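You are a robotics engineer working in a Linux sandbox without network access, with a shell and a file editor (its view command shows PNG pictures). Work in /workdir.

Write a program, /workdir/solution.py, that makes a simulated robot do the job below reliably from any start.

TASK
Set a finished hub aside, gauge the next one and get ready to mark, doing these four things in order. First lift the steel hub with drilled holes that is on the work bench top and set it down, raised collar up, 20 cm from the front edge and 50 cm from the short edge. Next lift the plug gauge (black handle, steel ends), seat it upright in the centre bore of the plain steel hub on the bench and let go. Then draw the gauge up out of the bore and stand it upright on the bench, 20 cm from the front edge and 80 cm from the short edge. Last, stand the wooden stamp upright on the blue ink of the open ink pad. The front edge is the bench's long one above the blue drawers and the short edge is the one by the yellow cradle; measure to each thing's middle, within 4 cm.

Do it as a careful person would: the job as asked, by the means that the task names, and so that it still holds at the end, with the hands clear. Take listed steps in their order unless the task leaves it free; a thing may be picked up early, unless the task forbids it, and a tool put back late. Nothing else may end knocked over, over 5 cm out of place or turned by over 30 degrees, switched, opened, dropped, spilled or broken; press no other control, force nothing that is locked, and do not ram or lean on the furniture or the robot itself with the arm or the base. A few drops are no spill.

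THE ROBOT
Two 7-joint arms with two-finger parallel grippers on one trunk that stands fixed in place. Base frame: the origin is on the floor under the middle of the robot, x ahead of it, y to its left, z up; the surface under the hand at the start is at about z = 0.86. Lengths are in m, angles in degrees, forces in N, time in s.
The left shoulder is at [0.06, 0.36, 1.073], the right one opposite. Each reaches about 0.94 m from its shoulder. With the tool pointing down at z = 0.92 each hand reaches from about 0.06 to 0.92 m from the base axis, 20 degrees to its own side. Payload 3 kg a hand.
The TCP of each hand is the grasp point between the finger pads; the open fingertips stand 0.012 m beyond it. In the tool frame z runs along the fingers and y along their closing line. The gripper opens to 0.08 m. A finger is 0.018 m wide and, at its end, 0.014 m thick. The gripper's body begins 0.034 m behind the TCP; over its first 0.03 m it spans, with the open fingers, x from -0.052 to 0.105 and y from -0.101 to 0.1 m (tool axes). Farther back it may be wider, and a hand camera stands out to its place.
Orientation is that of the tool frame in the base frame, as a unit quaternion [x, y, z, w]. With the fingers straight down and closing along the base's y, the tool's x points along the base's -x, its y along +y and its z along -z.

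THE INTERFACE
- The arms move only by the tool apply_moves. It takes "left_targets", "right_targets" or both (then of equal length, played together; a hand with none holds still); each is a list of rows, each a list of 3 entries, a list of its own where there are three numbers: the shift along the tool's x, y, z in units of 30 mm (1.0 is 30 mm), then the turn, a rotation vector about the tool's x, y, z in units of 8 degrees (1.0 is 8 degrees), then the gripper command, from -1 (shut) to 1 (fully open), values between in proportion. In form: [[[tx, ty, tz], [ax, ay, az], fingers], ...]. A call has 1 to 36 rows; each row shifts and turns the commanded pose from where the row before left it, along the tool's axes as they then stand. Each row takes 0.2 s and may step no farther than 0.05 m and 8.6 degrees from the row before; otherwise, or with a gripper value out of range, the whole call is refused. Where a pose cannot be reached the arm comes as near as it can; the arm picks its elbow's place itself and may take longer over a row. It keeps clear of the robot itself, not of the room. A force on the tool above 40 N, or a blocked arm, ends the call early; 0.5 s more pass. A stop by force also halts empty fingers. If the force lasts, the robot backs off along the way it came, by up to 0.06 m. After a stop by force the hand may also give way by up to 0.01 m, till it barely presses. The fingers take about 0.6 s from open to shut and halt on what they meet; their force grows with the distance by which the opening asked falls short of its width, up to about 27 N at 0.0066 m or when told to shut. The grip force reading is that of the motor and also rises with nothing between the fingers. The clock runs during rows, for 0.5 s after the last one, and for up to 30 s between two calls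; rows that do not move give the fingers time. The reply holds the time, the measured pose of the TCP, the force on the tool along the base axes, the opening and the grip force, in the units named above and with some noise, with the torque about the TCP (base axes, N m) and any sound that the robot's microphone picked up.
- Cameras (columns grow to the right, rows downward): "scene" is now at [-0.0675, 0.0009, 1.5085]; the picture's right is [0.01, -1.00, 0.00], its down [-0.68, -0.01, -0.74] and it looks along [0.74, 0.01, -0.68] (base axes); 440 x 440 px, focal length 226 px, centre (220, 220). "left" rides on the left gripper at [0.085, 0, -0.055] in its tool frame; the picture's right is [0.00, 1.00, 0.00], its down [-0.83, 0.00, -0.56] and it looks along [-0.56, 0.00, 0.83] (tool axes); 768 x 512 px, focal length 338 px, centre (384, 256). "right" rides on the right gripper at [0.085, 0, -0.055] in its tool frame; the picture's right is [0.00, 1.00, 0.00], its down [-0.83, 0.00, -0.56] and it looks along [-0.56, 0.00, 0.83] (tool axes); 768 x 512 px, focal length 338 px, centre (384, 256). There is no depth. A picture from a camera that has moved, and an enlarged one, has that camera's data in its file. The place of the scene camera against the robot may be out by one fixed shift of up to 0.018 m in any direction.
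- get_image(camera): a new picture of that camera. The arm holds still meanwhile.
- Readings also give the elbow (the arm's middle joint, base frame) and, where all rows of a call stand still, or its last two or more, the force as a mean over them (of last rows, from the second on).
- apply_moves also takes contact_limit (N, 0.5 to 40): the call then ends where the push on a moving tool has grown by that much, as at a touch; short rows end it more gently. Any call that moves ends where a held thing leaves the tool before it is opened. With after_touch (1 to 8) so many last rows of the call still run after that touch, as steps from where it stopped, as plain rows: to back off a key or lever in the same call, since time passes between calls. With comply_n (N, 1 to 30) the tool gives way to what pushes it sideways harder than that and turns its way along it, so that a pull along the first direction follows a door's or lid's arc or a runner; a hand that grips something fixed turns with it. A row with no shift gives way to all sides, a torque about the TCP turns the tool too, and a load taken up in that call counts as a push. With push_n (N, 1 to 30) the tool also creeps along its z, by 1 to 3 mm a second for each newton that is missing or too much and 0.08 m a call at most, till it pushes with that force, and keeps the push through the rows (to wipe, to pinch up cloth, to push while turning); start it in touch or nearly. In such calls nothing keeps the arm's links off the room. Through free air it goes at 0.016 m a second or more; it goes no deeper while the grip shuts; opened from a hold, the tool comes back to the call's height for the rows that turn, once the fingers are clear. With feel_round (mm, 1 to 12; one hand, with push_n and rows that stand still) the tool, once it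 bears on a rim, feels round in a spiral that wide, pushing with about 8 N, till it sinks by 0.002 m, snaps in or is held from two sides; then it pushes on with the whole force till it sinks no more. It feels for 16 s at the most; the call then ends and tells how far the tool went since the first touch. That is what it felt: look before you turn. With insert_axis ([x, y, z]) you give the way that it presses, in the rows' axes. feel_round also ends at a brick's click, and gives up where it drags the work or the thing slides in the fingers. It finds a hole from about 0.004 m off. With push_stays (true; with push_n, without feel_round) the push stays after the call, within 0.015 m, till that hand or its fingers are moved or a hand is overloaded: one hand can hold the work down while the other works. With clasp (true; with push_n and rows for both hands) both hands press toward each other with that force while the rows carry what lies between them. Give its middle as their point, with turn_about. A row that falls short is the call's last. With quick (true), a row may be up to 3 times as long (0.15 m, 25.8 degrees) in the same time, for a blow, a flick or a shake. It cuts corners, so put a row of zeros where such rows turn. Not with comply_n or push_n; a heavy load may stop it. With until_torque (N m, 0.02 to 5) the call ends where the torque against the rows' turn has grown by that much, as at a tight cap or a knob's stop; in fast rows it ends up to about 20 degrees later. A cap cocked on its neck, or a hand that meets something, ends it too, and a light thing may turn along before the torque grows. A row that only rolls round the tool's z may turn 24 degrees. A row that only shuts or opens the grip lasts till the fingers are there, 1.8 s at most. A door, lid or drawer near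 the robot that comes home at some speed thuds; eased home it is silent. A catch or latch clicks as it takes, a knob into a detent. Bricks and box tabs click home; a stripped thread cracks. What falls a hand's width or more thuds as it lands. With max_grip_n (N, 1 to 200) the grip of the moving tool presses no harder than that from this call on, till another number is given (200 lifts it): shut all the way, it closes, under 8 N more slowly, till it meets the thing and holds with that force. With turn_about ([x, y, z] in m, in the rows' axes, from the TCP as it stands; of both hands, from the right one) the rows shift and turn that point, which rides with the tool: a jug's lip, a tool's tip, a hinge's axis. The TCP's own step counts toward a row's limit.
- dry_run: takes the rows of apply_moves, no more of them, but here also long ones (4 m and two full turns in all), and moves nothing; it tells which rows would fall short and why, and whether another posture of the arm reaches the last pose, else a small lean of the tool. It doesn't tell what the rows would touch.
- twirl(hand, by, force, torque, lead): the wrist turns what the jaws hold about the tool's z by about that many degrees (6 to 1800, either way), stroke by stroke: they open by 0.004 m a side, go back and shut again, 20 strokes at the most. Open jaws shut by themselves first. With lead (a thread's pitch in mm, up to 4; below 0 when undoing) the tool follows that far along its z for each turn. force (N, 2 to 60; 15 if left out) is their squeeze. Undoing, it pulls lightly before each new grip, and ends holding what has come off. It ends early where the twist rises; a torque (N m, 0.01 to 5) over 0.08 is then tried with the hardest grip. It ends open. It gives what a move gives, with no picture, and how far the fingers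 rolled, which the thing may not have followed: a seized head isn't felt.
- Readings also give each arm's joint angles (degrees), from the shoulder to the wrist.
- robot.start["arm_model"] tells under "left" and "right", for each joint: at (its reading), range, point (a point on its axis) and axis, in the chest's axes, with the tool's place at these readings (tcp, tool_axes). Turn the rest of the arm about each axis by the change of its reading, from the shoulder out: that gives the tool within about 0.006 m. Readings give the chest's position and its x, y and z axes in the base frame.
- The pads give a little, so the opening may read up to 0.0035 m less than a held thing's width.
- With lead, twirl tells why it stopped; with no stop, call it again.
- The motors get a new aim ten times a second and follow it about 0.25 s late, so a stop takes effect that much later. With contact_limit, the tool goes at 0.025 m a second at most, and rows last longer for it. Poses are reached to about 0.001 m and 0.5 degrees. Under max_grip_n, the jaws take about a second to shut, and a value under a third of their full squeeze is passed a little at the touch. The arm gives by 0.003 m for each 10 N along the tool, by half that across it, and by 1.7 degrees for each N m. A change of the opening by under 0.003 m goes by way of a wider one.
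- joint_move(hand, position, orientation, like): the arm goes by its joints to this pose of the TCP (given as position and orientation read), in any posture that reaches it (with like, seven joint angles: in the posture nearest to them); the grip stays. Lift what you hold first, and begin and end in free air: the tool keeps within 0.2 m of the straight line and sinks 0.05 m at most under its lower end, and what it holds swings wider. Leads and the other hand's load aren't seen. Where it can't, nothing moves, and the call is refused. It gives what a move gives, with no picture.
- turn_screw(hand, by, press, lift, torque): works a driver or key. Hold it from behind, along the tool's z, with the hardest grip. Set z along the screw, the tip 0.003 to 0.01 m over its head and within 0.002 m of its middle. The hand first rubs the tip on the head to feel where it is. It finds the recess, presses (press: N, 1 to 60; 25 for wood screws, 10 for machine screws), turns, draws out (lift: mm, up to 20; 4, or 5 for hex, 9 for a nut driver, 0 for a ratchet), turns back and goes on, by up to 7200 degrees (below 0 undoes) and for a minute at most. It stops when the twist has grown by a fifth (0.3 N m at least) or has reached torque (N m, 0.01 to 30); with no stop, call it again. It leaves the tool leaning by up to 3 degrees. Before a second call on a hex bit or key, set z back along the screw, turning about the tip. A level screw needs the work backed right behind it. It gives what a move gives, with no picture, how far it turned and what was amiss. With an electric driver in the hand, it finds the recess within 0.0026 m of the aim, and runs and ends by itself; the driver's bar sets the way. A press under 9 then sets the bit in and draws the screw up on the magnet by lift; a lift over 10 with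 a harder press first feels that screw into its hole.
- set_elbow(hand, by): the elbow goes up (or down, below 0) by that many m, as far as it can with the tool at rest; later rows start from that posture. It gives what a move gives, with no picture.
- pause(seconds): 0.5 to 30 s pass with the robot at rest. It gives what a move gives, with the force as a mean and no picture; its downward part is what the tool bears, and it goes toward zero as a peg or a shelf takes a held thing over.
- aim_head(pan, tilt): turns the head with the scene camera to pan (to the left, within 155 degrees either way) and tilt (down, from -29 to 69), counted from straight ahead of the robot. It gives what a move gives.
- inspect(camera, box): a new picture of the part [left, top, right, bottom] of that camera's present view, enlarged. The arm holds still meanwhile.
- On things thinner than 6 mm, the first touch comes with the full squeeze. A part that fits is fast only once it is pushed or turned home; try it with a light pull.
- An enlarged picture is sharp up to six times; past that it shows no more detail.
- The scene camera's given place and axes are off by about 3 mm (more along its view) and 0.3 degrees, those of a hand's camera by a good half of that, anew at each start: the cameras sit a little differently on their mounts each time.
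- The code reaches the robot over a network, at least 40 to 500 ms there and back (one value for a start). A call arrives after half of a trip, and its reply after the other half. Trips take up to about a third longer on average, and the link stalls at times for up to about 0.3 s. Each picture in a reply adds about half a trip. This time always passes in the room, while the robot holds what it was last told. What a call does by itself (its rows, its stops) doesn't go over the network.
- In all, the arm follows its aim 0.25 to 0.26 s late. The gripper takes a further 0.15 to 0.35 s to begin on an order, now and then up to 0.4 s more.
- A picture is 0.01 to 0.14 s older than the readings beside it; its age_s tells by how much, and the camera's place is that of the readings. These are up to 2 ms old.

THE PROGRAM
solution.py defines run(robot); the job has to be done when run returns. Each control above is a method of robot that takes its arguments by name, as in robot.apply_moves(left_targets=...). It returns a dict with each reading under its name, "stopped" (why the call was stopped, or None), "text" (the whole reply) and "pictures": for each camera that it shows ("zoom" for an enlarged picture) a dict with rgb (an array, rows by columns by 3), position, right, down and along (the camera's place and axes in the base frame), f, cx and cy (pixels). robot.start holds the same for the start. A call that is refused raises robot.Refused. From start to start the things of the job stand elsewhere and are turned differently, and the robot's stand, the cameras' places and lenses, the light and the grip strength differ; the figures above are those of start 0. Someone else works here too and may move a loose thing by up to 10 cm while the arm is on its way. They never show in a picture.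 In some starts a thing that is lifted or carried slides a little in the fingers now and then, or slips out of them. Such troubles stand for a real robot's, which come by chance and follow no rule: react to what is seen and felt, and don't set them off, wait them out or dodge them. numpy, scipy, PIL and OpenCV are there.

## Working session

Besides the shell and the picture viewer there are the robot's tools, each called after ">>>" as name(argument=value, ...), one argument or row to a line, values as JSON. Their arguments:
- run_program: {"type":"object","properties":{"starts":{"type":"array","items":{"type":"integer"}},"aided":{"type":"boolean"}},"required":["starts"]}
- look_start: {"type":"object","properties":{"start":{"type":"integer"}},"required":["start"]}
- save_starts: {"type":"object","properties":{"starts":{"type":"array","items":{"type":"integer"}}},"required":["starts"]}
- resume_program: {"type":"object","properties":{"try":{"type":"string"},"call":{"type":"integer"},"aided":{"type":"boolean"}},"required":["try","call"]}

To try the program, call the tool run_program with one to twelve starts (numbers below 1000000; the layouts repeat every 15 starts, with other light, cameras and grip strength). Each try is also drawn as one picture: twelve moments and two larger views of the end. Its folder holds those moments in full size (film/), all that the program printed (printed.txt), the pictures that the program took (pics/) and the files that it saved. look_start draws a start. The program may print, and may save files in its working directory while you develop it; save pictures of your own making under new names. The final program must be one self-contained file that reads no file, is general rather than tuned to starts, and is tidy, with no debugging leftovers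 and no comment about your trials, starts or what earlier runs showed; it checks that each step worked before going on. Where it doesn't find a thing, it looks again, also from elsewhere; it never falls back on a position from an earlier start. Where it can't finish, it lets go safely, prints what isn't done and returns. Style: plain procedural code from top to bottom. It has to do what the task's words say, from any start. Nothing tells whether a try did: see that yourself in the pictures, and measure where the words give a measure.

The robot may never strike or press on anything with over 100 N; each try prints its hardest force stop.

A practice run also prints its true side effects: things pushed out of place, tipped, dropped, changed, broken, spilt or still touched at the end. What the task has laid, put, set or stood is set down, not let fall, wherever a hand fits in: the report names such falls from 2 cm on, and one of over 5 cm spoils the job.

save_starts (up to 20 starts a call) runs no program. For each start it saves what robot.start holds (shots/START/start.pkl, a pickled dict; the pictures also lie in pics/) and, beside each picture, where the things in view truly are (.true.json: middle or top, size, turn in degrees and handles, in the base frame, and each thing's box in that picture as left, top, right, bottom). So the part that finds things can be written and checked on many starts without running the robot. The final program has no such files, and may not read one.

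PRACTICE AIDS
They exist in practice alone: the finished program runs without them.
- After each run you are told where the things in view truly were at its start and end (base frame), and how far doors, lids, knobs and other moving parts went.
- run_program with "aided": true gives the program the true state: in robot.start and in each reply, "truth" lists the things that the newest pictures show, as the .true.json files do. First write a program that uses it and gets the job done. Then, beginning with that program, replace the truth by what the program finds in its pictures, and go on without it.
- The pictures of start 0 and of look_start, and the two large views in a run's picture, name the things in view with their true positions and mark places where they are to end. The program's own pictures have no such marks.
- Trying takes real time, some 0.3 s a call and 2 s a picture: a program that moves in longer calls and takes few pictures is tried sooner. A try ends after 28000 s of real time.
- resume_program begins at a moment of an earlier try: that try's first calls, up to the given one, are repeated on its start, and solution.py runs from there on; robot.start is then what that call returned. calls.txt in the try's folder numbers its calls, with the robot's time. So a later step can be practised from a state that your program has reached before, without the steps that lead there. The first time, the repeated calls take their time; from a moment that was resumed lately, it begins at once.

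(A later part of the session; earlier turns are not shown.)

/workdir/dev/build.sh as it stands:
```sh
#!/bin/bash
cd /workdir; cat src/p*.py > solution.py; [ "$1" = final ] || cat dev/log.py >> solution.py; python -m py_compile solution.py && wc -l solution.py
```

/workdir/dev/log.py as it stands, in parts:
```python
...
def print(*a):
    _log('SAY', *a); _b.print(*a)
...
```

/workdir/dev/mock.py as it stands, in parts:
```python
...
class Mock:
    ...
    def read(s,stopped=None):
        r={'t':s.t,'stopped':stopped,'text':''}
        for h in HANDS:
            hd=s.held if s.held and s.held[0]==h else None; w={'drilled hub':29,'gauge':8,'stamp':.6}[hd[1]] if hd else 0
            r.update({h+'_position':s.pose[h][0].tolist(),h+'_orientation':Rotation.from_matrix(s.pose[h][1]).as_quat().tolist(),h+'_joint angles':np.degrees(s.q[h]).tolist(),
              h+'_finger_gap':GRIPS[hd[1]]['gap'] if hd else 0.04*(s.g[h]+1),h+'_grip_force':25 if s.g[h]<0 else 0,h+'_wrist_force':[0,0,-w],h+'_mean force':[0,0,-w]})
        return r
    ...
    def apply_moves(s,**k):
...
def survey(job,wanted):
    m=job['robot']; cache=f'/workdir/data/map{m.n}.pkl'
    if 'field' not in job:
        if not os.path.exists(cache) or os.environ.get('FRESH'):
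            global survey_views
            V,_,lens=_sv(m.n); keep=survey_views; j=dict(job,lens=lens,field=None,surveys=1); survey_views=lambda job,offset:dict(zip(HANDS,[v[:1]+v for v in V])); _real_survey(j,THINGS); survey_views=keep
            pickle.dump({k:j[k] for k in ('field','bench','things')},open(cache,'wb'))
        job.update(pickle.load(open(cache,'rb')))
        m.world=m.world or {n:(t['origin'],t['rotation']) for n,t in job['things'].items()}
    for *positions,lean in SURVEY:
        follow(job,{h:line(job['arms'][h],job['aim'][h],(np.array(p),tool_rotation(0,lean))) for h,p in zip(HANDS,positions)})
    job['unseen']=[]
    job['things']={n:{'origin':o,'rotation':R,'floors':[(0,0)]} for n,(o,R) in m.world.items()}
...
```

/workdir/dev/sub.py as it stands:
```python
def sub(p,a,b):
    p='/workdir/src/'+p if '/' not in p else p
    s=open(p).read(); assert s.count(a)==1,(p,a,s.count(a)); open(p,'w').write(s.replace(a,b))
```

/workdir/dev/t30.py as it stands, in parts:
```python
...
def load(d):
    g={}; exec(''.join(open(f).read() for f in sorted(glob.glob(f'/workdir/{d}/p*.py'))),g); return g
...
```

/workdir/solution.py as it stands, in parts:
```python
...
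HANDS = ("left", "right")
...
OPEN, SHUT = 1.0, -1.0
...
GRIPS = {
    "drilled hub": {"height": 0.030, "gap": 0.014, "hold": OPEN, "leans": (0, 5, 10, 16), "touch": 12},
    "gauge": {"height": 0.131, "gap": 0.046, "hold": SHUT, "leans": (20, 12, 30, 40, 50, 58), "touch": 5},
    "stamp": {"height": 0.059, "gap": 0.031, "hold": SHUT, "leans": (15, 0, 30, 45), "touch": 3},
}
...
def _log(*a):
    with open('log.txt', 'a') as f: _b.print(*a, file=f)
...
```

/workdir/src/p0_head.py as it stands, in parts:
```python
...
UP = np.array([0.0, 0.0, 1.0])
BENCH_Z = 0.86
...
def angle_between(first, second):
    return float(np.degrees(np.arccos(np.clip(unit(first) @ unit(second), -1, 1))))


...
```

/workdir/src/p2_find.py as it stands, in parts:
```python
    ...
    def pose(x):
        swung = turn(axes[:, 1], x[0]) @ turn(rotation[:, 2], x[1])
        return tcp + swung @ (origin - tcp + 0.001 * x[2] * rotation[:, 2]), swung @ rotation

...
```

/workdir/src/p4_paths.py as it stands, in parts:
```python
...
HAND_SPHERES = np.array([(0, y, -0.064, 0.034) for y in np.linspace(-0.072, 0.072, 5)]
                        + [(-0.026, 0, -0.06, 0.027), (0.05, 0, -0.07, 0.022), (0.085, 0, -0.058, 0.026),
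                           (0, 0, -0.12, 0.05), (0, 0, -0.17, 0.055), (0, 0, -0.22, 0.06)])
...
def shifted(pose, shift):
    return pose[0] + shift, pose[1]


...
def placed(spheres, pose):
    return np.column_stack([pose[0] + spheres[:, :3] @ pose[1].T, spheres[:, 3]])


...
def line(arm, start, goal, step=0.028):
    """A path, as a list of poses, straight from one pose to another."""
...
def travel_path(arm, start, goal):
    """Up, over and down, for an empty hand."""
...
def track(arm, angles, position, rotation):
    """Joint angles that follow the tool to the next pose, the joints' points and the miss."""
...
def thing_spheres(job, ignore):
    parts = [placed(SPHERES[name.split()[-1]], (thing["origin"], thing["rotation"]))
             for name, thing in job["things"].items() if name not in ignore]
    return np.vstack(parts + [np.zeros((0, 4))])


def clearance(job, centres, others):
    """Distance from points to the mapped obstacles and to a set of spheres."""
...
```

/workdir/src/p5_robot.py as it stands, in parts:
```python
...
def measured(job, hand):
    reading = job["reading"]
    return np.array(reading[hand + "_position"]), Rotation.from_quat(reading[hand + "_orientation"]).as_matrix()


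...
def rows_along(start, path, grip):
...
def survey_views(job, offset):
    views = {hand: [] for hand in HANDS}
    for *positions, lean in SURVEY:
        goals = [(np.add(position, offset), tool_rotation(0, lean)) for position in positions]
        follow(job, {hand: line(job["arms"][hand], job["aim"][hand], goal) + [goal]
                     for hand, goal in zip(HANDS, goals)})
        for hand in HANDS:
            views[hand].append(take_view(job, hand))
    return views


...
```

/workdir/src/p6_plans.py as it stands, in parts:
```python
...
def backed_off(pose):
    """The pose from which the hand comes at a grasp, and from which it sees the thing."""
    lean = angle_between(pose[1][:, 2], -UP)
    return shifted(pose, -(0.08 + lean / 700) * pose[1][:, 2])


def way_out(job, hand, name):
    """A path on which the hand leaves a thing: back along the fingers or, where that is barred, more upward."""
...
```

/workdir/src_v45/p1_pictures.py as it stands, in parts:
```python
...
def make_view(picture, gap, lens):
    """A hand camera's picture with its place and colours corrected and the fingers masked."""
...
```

```bash
cd /workdir && cut -c1-190 runs/054_start2/log.txt | head -30; ls runs/054_start2/film; head -5 runs/054_start2/calls.txt; tail -3 runs/054_start2/calls.txt
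```

```text
   #1 t=737.0 r n=2  [ 386.7 -119.4  946.5] F[-0.2 -0.   3.6] gap 80.2 N0  
   #2 t=741.6 r n=20  [ 486.8 -253.4 1024.7] F[-0.2 -0.4  0.1] gap 80.2 N0  
SAY [0.4868, -0.2534, 1.0247] [-57.7, 20.4, 54.7, 120.9, 34.9, 94.6, 31.8]
  SEE v01 stamp [ 0.37 -0.22  0.86] moved 103.5 score 1.02 err [ 0.6 -0. ]
SAY trouble the stamp does not stand where it should
   #4 t=750.7 r n=29  [ 381.2 -563.9 1244.2] F[ 0.2  0.9 -0.3] gap 80.2 N0  
      dry: left hand would fall short: row 30, 32, 33, 34 (row 30: the arm would meet the other arm; short by 0.005 m and 2.0 degrees; no clear posture reaches the last pose from here; it do
      dry: left hand would fall short: row 30, 31, 32, 33, 34 (row 30: the arm would meet the other arm; short by 0.008 m and 4.0 degrees; no clear posture reaches the last pose from here; i
      dry: left hand would fall short: row 31, 34 (row 31: the arm would meet the other arm; short by 0.011 m and 6.0 degrees; no clear posture reaches the last pose from here; it does with 
      dry: left hand would fall short: row 31 (row 31: the arm would meet the other arm; short by 0.006 m and 3.0 degrees; no clear posture reaches the last pose from here; it does with the 
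      dry: left hand would fall short: row 31, 32, 33, 34 (row 31: the arm would meet the other arm; short by 0.016 m and 7.0 degrees; no clear posture reaches the last pose from here; it do
PLAN stamp left cost 3.7 lean 15 cam 148 q[-68 -38 128 111  36  36  10]
   #11 t=759.8 l n=35  [ 349.5 -206.4 1015.6] F[ 0.  -0.3 -0.6] gap 80.0 N0  
  SEE v02 stamp [ 0.37 -0.22  0.86] moved 2.1 score 1.02 err [ 1.4 -2. ]
   #13 t=762.3 l n=5  [ 366.4 -216.3  964. ] F[-0.4  0.2 -0.3] gap 80.0 N0  
  SEE v03 stamp [ 0.37 -0.22  0.86] moved 0.5 score 1.02 err [ 1.1 -1.5]
   #15 t=766.5 l n=9 8 [ 373.  -220.5  920.9] F[ 0.7 -0.3 -0.9] gap 80.0 N0  
   #16 t=767.9 l n=1  [ 373.4 -220.6  921.1] F[0.  0.2 0.1] gap 29.4 N40  
   #18 t=775.8 l n=35  [ 357.7 -371.2  960.3] F[ 0.5 -0.1 -1.2] gap 29.4 N41  
      TRUTH rubber stamp ([0.373, -0.22, 0.899], -18.0, 0) -> ([0.358, -0.371, 0.938], -121.0, 0)
  HELD v04 stamp shift [0. 0. 0.] tilt 0.4 err [-2.9 -2.5  0.3] ([0.358, -0.371, 0.938], -121.0, 0)
  SEE v04 ink [ 0.36 -0.37  0.87] moved 2.8 score 0.62 err [-0.5  0.7]
   #20 t=777.3 l n=2  [ 355.3 -371.4  961. ] F[ 0.1 -0.3 -1.1] gap 29.4 N41  
   #21 t=778.5 l n=3 3 [ 356.  -370.9  954.5] F[-0.2  0.3  0.1] gap 29.4 N41  
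   #22 t=783.2 l n=34 3 [ 356.  -371.5  935.3] F[1.3 0.8 0.3] gap 29.4 N41 TOUCH20 
   #23 t=784.7 l n=1  [ 356.1 -370.9  935.4] F[-0.  0.  0.] gap 79.7 N0  
   #24 t=785.7 l n=2  [ 356.2 -370.9  935.5] F[-0.1  0.2 -0.2] gap 79.7 N0  
   #25 t=788.9 l n=13  [ 373.8 -353.8 1047.2] F[ 1.1 -0.3 -0.1] gap 79.7 N0  
      TRUTH rubber stamp ([0.358, -0.371, 0.938], -121.0, 0) -> ([0.356, -0.371, 0.913], -121.0, 0)
  SEE v05 stamp [ 0.35 -0.37  0.87] moved 2.3 score 0.97 err [-2.7 -3. ]
00_0s.png
01_54s.png
02_85s.png
03_114s.png
04_145s.png
05_197s.png
06_235s.png
07_314s.png
08_403s.png
09_526s.png
10_670s.png
11_799s.png
1 4.2 s apply_moves
2 4.3 s get_image
3 4.5 s get_image
4 8.1 s apply_moves
5 8.1 s get_image
346 789.0 s get_image
347 797.9 s apply_moves
348 798.7 s apply_moves
```

View /workdir/runs/054_start2/film.png

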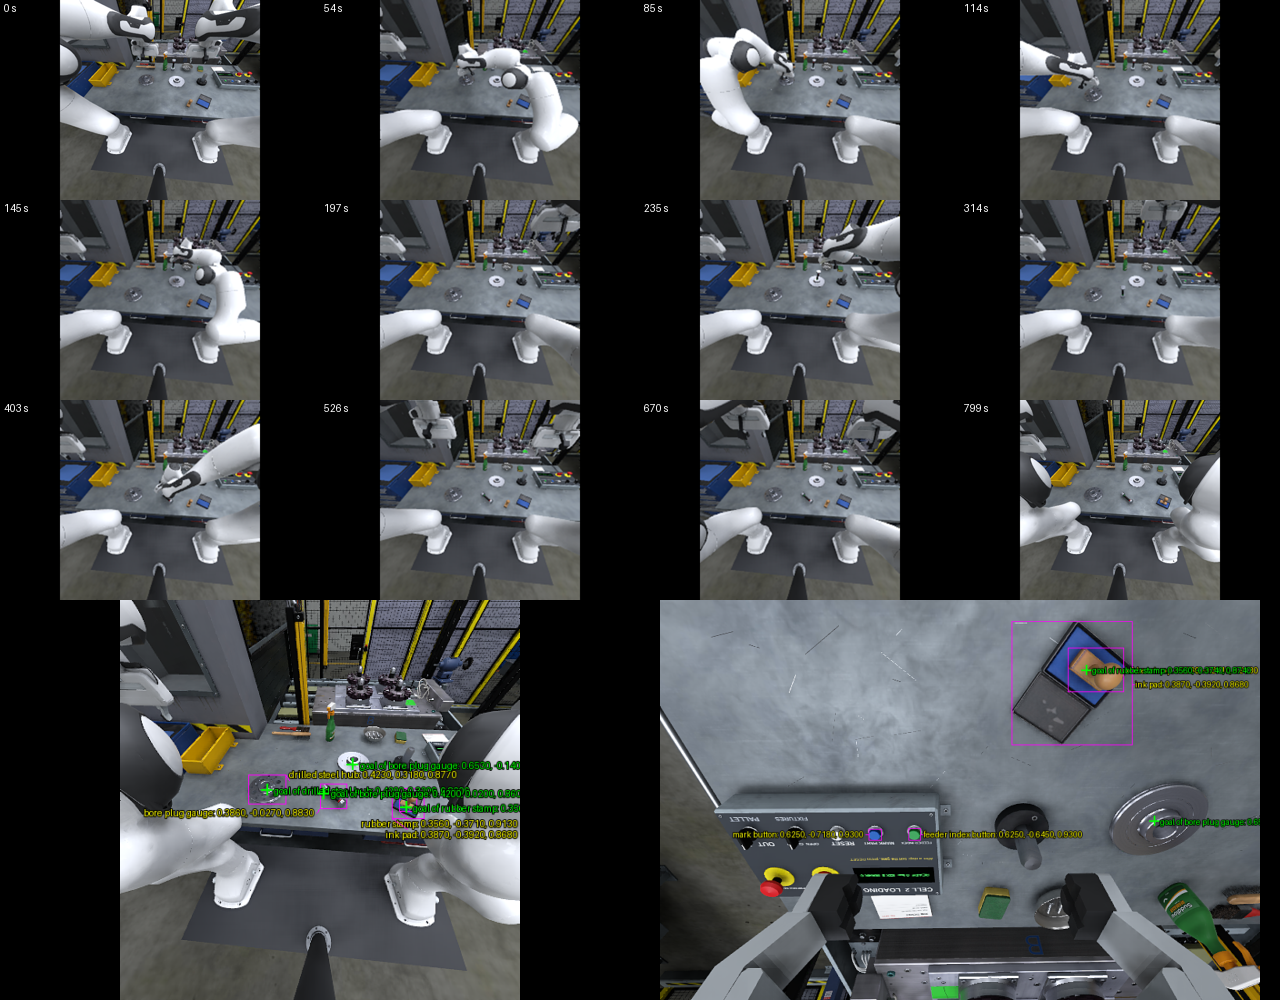

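```bash
cd /workdir && cat > dev/t31.py <<'E'
import sys,glob,pickle,numpy as np
exec(''.join(open(f).read() for f in sorted(glob.glob('/workdir/src/p*.py'))))
np.set_printoptions(suppress=True,precision=3,linewidth=200)
job=pickle.load(open('runs/053_start2/job106.pkl','rb')); d=pickle.load(open('runs/053_start2/v109.pkl','rb'))
v=make_view(d['picture'],d['gap'],d['lens']); R=v['pose'][1]; print('lean',angle_between(R[:,2],-UP),'z',R[:,2],'x',R[:,0])
d0=pickle.load(open('runs/053_start2/v108.pkl','rb')); p0=make_view(d0['picture'],d0['gap'],d0['lens'])['pose']
arm=job['arms']['right']; q=np.radians([[-36,-57,87,157,68,61,84]]); pose=(np.array([.3912,-.1183,.9173]),R)
for p in line(arm,p0,pose,0.005): q,pts,e=track(arm,q,p[0][None],p[1][None])
print(np.degrees(q),e)
job['aim']['right']=pose; job['reading']=dict(job['reading'],**{'right_joint angles':np.degrees(q[0])})
_r=rate
def rate(*a):
    c,an=_r(*a); print('costs',c); return c,an
p=way_out(job,'right','stamp'); print(p[-1][0]-pose[0])
for s in np.linspace(0,1,6):
    P=shifted(pose,s*(backed_off(pose)[0]-pose[0]+0.015*UP)); S=placed(HAND_SPHERES,P)
    print(P[0],(clearance(job,S[:,:3],thing_spheres(job,['stamp']))-S[:,3])*1000//1,((S[:,2]-S[:,3]-BENCH_Z)*1000).min()//1)
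E
python dev/t31.py; sed -i "s/if 'field' not in job:/if 'bench' not in job:/" dev/mock.py; for n in 2 10; do timeout 250 python dev/mock.py $n 2>&1 | tail -3 | cut -c1-200; done
```

```text
lean 82.86872411875113 z [-0.686  0.717 -0.124] x [-0.272 -0.094  0.958]
[[-122.807  -35.46   130.642  127.521   69.008  117.812   -1.725]] [0.]
costs [180.626   6.975   0.      0.   ]
[ 0.041 -0.043  0.092]
[ 0.391 -0.118  0.917] [ 70. 105. 100.  81.  71.  93. 140. 132.  61.  48.  47.] 12.0
[ 0.418 -0.147  0.925] [ 65.  99.  84.  68.  56.  74. 135. 161.  56.  53.  49.] 20.0
[ 0.446 -0.175  0.933] [ 61.  94.  77.  60.  53.  64. 131. 160.  59.  63.  22.] 28.0
[ 0.473 -0.204  0.941] [ 57.  89.  75.  61.  57.  61. 132. 161.  68.  36. -11.] 36.0
[ 0.5   -0.232  0.949] [ 56.  87.  82.  68.  65.  67. 138. 157.  50.   3. -44.] 44.0
[ 0.527 -0.261  0.957] [ 63.  72.  80.  82.  77.  75. 102. 124.  18. -29. -51.] 52.0
   PLAN stamp left cost 1.0 lean 15 
All four steps are done.
  t 194 calls 72 cpu 17
   PLAN stamp right cost 0.7 lean 15 
All four steps are done.
  t 210 calls 81 cpu 15
```

```bash
cd /workdir && python - <<'E'
import sys; sys.path.insert(0,'dev')
from sub import sub
sub('src/p5_robot.py','''        follow(job, {hand: line(job["arms"][hand], job["aim"][hand], goal) + [goal]
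                     for hand, goal in zip(HANDS, goals)})
''','''        follow(job, {hand: travel_path(job["arms"][hand], job["aim"][hand], goal) for hand, goal in zip(HANDS, goals)})
''')
E
sed -n '/^def travel_path/,/^def carry_path/p' src/p4_paths.py
cat > dev/drops.py <<'E'

# ---- dev: let the gauge and the stamp fall during a carry
_rng2 = np.random.default_rng(int(_time.time() * 1000) % 100000); _left = {'gauge': 2, 'stamp': 2}; _follow = follow; _carry = carry; _in_carry = []
def carry(job, target, short=0.0):
    _in_carry.append(1)
    try: _carry(job, target, short)
    finally: _in_carry.pop()
def follow(job, paths, **options):
    held = job['held']
    if _in_carry and held and _left.get(held['name'], 0) and len(paths[held['hand']]) > 7 and _rng2.random() < 0.75:
        hand = held['hand']; path = paths[hand][:36]; k = int(_rng2.integers(1, len(path) - 5)); _left[held['name']] -= 1
        part = path[:k + 6]; rows = rows_along(job['aim'][hand], part, SHUT)
        for r in rows[k:]: r[2] = (GRIPS[held['name']]['gap'] + 0.006) / 0.04 - 1
        _log('SAY While testing: drop', held['name'], np.round(part[k][0], 3))
        job['reading'] = job['robot'].apply_moves(**{hand + '_targets': rows}); job['aim'][hand] = measured(job, hand)
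        return _follow(job, {hand: [job['aim'][hand]] * 5})
    return _follow(job, paths, **options)
E
dev/build.sh; awk 'length>120' src/p*.py; cat dev/drops.py >> solution.py
```

```text
def travel_path(arm, start, goal):
    """Up, over and down, for an empty hand."""
    if flat_distance(start[0], goal[0]) < 0.03 and angle_between(start[1][:, 0], goal[1][:, 0]) < 12:
        return line(arm, start, goal)
    high = []
    for position, rotation in (start, goal):
        rise = max(TRAVEL_Z - position[2], 0.0)
        inward = unit((arm["points"][0] - position) * (1, 1, 0))
        stretch = max(flat_distance(end, arm["points"][0]) for end in (position, position - 0.2 * rotation[:, 2]))
        high.append((position + rise * UP + np.clip(stretch - 0.7, 0, 0.6 * rise) * inward, rotation))
    return lines(arm, [start, *high, goal])


def carry_path(start, middle, goal, spin, rise, detour):
1831 solution.py
```

>>> run_program(
  starts=[0,3,5,7,9,10],
  aided=true,
)

```text
start 0: the program ran to its end; ended at 716 s after 291 calls; force stops 0; side effects: none; picture: runs/055_start0/film.png
truly, at the start (base frame, m): drilled steel hub middle [0.75, 0.333, 0.877], turned 69.0 degrees; work bench top [0.69, -0.25, 0.86], turned -90.0 degrees; bore plug gauge middle [0.824, 0.102, 0.93], turned 59.0 degrees; hub bore top [0.653, -0.084, 0.86], turned 131.0 degrees; rubber stamp middle [0.468, -0.107, 0.899], turned 14.0 degrees; ink pad top [0.493, -0.527, 0.874], turned -48.0 degrees; plain steel hub middle [0.653, -0.084, 0.877], turned 171.0 degrees; ink pad middle [0.52, -0.503, 0.868], turned -48.0 degrees; left bench drawer middle [0.441, 0.25, 0.731], slid to 0.0 (shut 0.0, open 0.34); small spray bottle trigger middle [0.911, 0.02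, 1.04], turned to -0.0 degrees (shut 0.0, open 20.0)
truly, at the end (base frame, m): drilled steel hub middle [0.471, 0.321, 0.877], turned 68.0 degrees; work bench top [0.69, -0.25, 0.86], turned -90.0 degrees; bore plug gauge middle [0.471, 0.02, 0.93], turned 62.0 degrees; hub bore top [0.653, -0.084, 0.86], turned 131.0 degrees; rubber stamp middle [0.491, -0.53, 0.913], turned -47.0 degrees; ink pad top [0.493, -0.527, 0.874], turned -48.0 degrees; ink pad middle [0.52, -0.503, 0.868], turned -48.0 degrees; feeder index button middle [0.675, -0.645, 0.93], slid to -0.0 (shut 0.0, open 0.004)
truly, parts that move: left bench drawer slides from 0 (shut) to 340 (open) mm: 0 at the start, 0 to 0 on the way, 0 at the end; small spray bottle trigger turns from 0 (shut) to 20 (open) degrees: -0 at the start, -0 to -0 on the way, -0 at the end; feeder index button slides from 0 (shut) to 4 (open) mm: -0 at the start, -0 to -0 on the way, -0 at the end; right bench drawer slides from 0 (shut) to 340 (open) mm: 0 at the start, 0 to 0 on the way, 0 at the end; mark button slides from 0 (shut) to 4 (open) mm: -0 at the start, -0 to -0 on the way, -0 at the end; reset button slides from 0 (shut) to 4 (open) mm: -0 at the start, -0 to -0 on the way, -0 at the end; fixture clamp switch turns from 0 (shut) to 90 (open) degrees: 0 at the start, 0 to 0 on the way, 0 at the end; main switch turns from 0 (shut) to 90 (open) degrees: 90 at the start, 90 to 90 on the way, 90 at the end
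Trying to seat the gauge in the plain hub: the gauge is not in the fingers
Trying to seat the gauge in the plain hub: the gauge is not in the fingers
Trying to stand the gauge on the bench: the gauge is not in the fingers
Trying to stand the stamp on the ink: the stamp is not in the fingers
Trying to stand the stamp on the ink: the stamp is not in the fingers
All four steps are done.

start 3: the program ran to its end; ended at 579 s after 229 calls; force stops 0; side effects: none; picture: runs/055_start3/film.png
truly, at the start (base frame, m): drilled steel hub middle [0.848, 0.31, 0.877], turned 163.0 degrees; work bench top [0.79, -0.25, 0.86], turned -90.0 degrees; bore plug gauge middle [0.63, 0.1, 0.93], turned 108.0 degrees; hub bore top [0.798, -0.013, 0.86], turned -37.0 degrees; rubber stamp middle [0.418, -0.103, 0.899], turned 98.0 degrees; ink pad top [0.658, -0.375, 0.874], turned 112.0 degrees; ink pad middle [0.625, -0.389, 0.868], turned 112.0 degrees; plain steel hub middle [0.798, -0.013, 0.877], turned 3.0 degrees; left bench drawer middle [0.541, 0.25, 0.731], slid to 0.0 (shut 0.0, open 0.34); right bench drawer middle [0.541, -0.47, 0.731], slid to 0.0 (shut 0.0, open 0.34)
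truly, at the end (base frame, m): drilled steel hub middle [0.569, 0.319, 0.877], turned 163.0 degrees; work bench top [0.79, -0.25, 0.86], turned -90.0 degrees; bore plug gauge middle [0.571, 0.019, 0.93], turned -131.0 degrees; hub bore top [0.798, -0.013, 0.86], turned -37.0 degrees; rubber stamp middle [0.657, -0.376, 0.913], turned 112.0 degrees; ink pad top [0.658, -0.375, 0.874], turned 112.0 degrees
truly, parts that move: left bench drawer slides from 0 (shut) to 340 (open) mm: 0 at the start, 0 to 0 on the way, 0 at the end; right bench drawer slides from 0 (shut) to 340 (open) mm: 0 at the start, 0 to 0 on the way, 0 at the end; small spray bottle trigger turns from 0 (shut) to 20 (open) degrees: -0 at the start, -0 to -0 on the way, -0 at the end
Trying to stand the gauge on the bench: the gauge is not in the fingers
Trying to stand the stamp on the ink: the stamp is not in the fingers
Trying to stand the stamp on the ink: the stamp is not in the fingers
All four steps are done.

start 5: the program ran to its end; ended at 455 s after 181 calls; force stops 0; side effects: none; picture: runs/055_start5/film.png
truly, at the start (base frame, m): drilled steel hub middle [0.626, 0.317, 0.877], turned 86.0 degrees; work bench top [0.74, -0.25, 0.86], turned -90.0 degrees; bore plug gauge middle [0.65, 0.035, 0.93], turned 14.0 degrees; hub bore top [0.716, -0.12, 0.86], turned 59.0 degrees; rubber stamp middle [0.526, -0.118, 0.899], turned -122.0 degrees; ink pad top [0.396, -0.155, 0.874], turned 17.0 degrees; ink pad middle [0.385, -0.12, 0.868], turned 17.0 degrees; plain steel hub middle [0.716, -0.12, 0.877], turned 99.0 degrees; left bench drawer middle [0.491, 0.25, 0.731], slid to 0.0 (shut 0.0, open 0.34)
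truly, at the end (base frame, m): drilled steel hub middle [0.52, 0.319, 0.877], turned 86.0 degrees; work bench top [0.74, -0.25, 0.86], turned -90.0 degrees; bore plug gauge middle [0.52, 0.021, 0.93], turned 11.0 degrees; hub bore top [0.716, -0.12, 0.86], turned 59.0 degrees; rubber stamp middle [0.396, -0.158, 0.913], turned 16.0 degrees; ink pad top [0.396, -0.155, 0.874], turned 17.0 degrees
truly, parts that move: left bench drawer slides from 0 (shut) to 340 (open) mm: 0 at the start, 0 to 0 on the way, 0 at the end; small spray bottle trigger turns from 0 (shut) to 20 (open) degrees: -0 at the start, -0 to -0 on the way, -0 at the end; right bench drawer slides from 0 (shut) to 340 (open) mm: 0 at the start, 0 to 0 on the way, 0 at the end
Trying to stand the gauge on the bench: the gauge is not in the fingers
Trying to stand the stamp on the ink: the stamp is not in the fingers
All four steps are done.

start 7: the program ran to its end; ended at 422 s after 178 calls; force stops 0; side effects: none; picture: runs/055_start7/film.png
truly, at the start (base frame, m): drilled steel hub middle [0.764, 0.398, 0.877], turned 94.0 degrees; work bench top [0.69, -0.3, 0.86], turned -90.0 degrees; bore plug gauge middle [0.535, 0.12, 0.93], turned 132.0 degrees; hub bore top [0.706, -0.068, 0.86], turned -8.0 degrees; rubber stamp middle [0.617, -0.243, 0.899], turned 88.0 degrees; ink pad top [0.475, -0.362, 0.874], turned 35.0 degrees; ink pad middle [0.454, -0.332, 0.868], turned 35.0 degrees; plain steel hub middle [0.706, -0.068, 0.877], turned 32.0 degrees; small spray bottle trigger middle [0.911, -0.03, 1.04], turned to -0.0 degrees (shut 0.0, open 20.0); small spray bottle middle [0.94, -0.04, 0.972], turned -20.0 degrees
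truly, at the end (base frame, m): drilled steel hub middle [0.473, 0.267, 0.877], turned 94.0 degrees; work bench top [0.69, -0.3, 0.86], turned -90.0 degrees; bore plug gauge middle [0.472, -0.031, 0.93], turned 133.0 degrees; hub bore top [0.706, -0.068, 0.86], turned -8.0 degrees; rubber stamp middle [0.475, -0.36, 0.913], turned 31.0 degrees; ink pad top [0.475, -0.362, 0.874], turned 35.0 degrees; ink pad middle [0.454, -0.332, 0.868], turned 35.0 degrees
truly, parts that move: small spray bottle trigger turns from 0 (shut) to 20 (open) degrees: -0 at the start, -0 to -0 on the way, -0 at the end; left bench drawer slides from 0 (shut) to 340 (open) mm: 0 at the start, 0 to 0 on the way, 0 at the end; right bench drawer slides from 0 (shut) to 340 (open) mm: 0 at the start, 0 to 0 on the way, 0 at the end; feeder index button slides from 0 (shut) to 4 (open) mm: -0 at the start, -0 to -0 on the way, -0 at the end
Trying to seat the gauge in the plain hub: the gauge is not in the fingers
Trying to stand the stamp on the ink: the stamp is not in the fingers
All four steps are done.

start 9: the program ran to its end; ended at 771 s after 264 calls; force stops 0; side effects: none; picture: runs/055_start9/film.png
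truly, at the start (base frame, m): drilled steel hub middle [0.818, 0.273, 0.877], turned -33.0 degrees; work bench top [0.79, -0.2, 0.86], turned -90.0 degrees; bore plug gauge middle [0.74, 0.038, 0.93], turned 148.0 degrees; hub bore top [0.873, -0.152, 0.86], turned 51.0 degrees; rubber stamp middle [0.635, -0.248, 0.899], turned 106.0 degrees; ink pad top [0.506, -0.234, 0.874], turned 106.0 degrees; ink pad middle [0.471, -0.244, 0.868], turned 106.0 degrees; plain steel hub middle [0.873, -0.152, 0.877], turned 91.0 degrees; left bench drawer middle [0.541, 0.3, 0.731], slid to 0.0 (shut 0.0, open 0.34); right bench drawer middle [0.541, -0.42, 0.731], slid to 0.0 (shut 0.0, open 0.34); feeder index button middle [0.775, -0.595, 0.93], slid to -0.0 (shut 0.0, open 0.004)
truly, at the end (base frame, m): drilled steel hub middle [0.57, 0.369, 0.877], turned -31.0 degrees; work bench top [0.79, -0.2, 0.86], turned -90.0 degrees; bore plug gauge middle [0.569, 0.071, 0.93], turned 148.0 degrees; hub bore top [0.873, -0.152, 0.86], turned 51.0 degrees; rubber stamp middle [0.505, -0.234, 0.913], turned -74.0 degrees; ink pad top [0.506, -0.234, 0.874], turned 106.0 degrees
truly, parts that move: left bench drawer slides from 0 (shut) to 340 (open) mm: 0 at the start, 0 to 0 on the way, 0 at the end; right bench drawer slides from 0 (shut) to 340 (open) mm: 0 at the start, 0 to 0 on the way, 0 at the end; feeder index button slides from 0 (shut) to 4 (open) mm: -0 at the start, -0 to -0 on the way, -0 at the end; small spray bottle trigger turns from 0 (shut) to 20 (open) degrees: -0 at the start, -0 to -0 on the way, -0 at the end; mark button slides from 0 (shut) to 4 (open) mm: -0 at the start, -0 to -0 on the way, -0 at the end; reset button slides from 0 (shut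) to 4 (open) mm: -0 at the start, -0 to -0 on the way, -0 at the end
Trying to seat the gauge in the plain hub: the gauge is not in the fingers
Trying to seat the gauge in the plain hub: the gauge is not in the fingers
Trying to stand the stamp on the ink: the stamp is not in the fingers
Trying to stand the stamp on the ink: the stamp is not in the fingers
All four steps are done.

start 10: the program ran to its end; ended at 631 s after 225 calls; force stops 0; side effects: none; picture: runs/055_start10/film.png
truly, at the start (base frame, m): drilled steel hub middle [0.757, 0.254, 0.877], turned -167.0 degrees; work bench top [0.79, -0.2, 0.86], turned -90.0 degrees; bore plug gauge middle [0.969, 0.195, 0.93], turned 55.0 degrees; hub bore top [0.852, -0.2, 0.86], turned -38.0 degrees; rubber stamp middle [0.704, -0.002, 0.899], turned -32.0 degrees; ink pad top [0.556, -0.384, 0.874], turned 100.0 degrees; plain steel hub middle [0.852, -0.2, 0.877], turned 2.0 degrees; ink pad middle [0.52, -0.39, 0.868], turned 100.0 degrees; left bench drawer middle [0.541, 0.3, 0.731], slid to 0.0 (shut 0.0, open 0.34)
truly, at the end (base frame, m): drilled steel hub middle [0.571, 0.368, 0.877], turned -166.0 degrees; work bench top [0.79, -0.2, 0.86], turned -90.0 degrees; bore plug gauge middle [0.569, 0.069, 0.93], turned 74.0 degrees; hub bore top [0.852, -0.2, 0.86], turned -38.0 degrees; rubber stamp middle [0.553, -0.384, 0.913], turned -81.0 degrees; ink pad top [0.556, -0.384, 0.874], turned 100.0 degrees; ink pad middle [0.52, -0.39, 0.868], turned 100.0 degrees
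truly, parts that move: left bench drawer slides from 0 (shut) to 340 (open) mm: 0 at the start, 0 to 0 on the way, 0 at the end; small spray bottle trigger turns from 0 (shut) to 20 (open) degrees: -0 at the start, -0 to -0 on the way, -0 at the end; right bench drawer slides from 0 (shut) to 340 (open) mm: 0 at the start, 0 to 0 on the way, 0 at the end; feeder index button slides from 0 (shut) to 4 (open) mm: -0 at the start, -0 to -0 on the way, -0 at the end; mark button slides from 0 (shut) to 4 (open) mm: -0 at the start, -0 to -0 on the way, -0 at the end; reset button slides from 0 (shut) to 4 (open) mm: -0 at the start, -0 to -0 on the way, -0 at the end
Trying to stand the gauge on the bench: the gauge is not in the fingers
Trying to stand the stamp on the ink: the stamp is not in the fingers
Trying to stand the stamp on the ink: the stamp is not in the fingers
All four steps are done.
```

```bash
cd /workdir && for d in runs/055_*; do echo "== $d"; grep -E "While testing|WAYOUT|REACH|UNSEEN|dry: [lr]|SAY While (dr|set)" $d/log.txt | cut -c1-130; grep -E "TRUTH (bore|rubber)" $d/log.txt | awk '{t=$NF; sub(/\)/,"",t); if (t+0>20) print}' | sed 's/.*TRUTH //; s/([^>]*->//' | cut -c1-100; grep PLAN $d/log.txt | awk '{for(i=1;i<=NF;i++) if($i=="cost" && $(i+1)>4) print}'; done
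```

```text
== runs/055_start0
SAY While testing: drop gauge [0.806 0.082 1.04 ]
SAY While testing: drop gauge [ 0.64  -0.077  1.04 ]
SAY While testing: drop stamp [ 0.547 -0.291  0.957]
SAY While testing: drop stamp [ 0.547 -0.292  0.938]
bore plug gauge  ([0.702, -0.114, 0.899], 59.0, 104)
== runs/055_start10
SAY While testing: drop gauge [0.577 0.044 1.04 ]
SAY While testing: drop stamp [ 0.595 -0.285  0.958]
SAY While testing: drop stamp [ 0.6   -0.278  0.938]
== runs/055_start3
SAY While testing: drop gauge [0.697 0.001 1.039]
SAY While testing: drop stamp [ 0.448 -0.137  0.958]
SAY While testing: drop stamp [ 0.451 -0.134  0.938]
bore plug gauge  ([0.606, 0.007, 0.883], 87.0, 90)
PLAN gauge left cost 5.0 lean 35 cam -4 q[ 30  20   3 126 -83  17 -73]
== runs/055_start5
SAY While testing: drop gauge [ 0.572 -0.019  1.039]
SAY While testing: drop stamp [ 0.506 -0.123  0.957]
== runs/055_start7
SAY While testing: drop gauge [0.562 0.091 1.038]
SAY While testing: drop stamp [ 0.532 -0.315  0.957]
== runs/055_start9
SAY While testing: drop gauge [0.748 0.027 1.037]
SAY While testing: drop gauge [0.762 0.006 1.038]
SAY While testing: drop stamp [ 0.628 -0.247  0.957]
SAY While testing: drop stamp [ 0.629 -0.246  0.957]
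      dry: WAYOUT right stamp [10. 58. 92.] lean 83 share 0.3
rubber stamp  ([0.685, -0.238, 0.876], 101.0, 89)
PLAN stamp right cost 6.3 lean 5 cam 10 q[   2   34   10   98   -7   53 -175]
```

```bash
cd /workdir && python - <<'E'
import sys; sys.path.insert(0,'dev')
from sub import sub
sub('src/p5_robot.py','''        follow(job, {hand: travel_path(job["arms"][hand], job["aim"][hand], goal) for hand, goal in zip(HANDS, goals)})
''','''        follow(job, {hand: travel_path(job["arms"][hand], job["aim"][hand], goal) + [goal]
                     for hand, goal in zip(HANDS, goals)})
''')
sub('dev/drops.py',"k = int(_rng2.integers(1, len(path) - 5))","k = int(np.clip(len(path) * _rng2.uniform(0.3, 0.65), 1, len(path) - 5))")
sub('dev/drops.py',"_rng2.random() < 0.75","len(paths[held['hand']]) > 10")
E
dev/build.sh; cat dev/drops.py >> solution.py
```

```text
1832 solution.py
```

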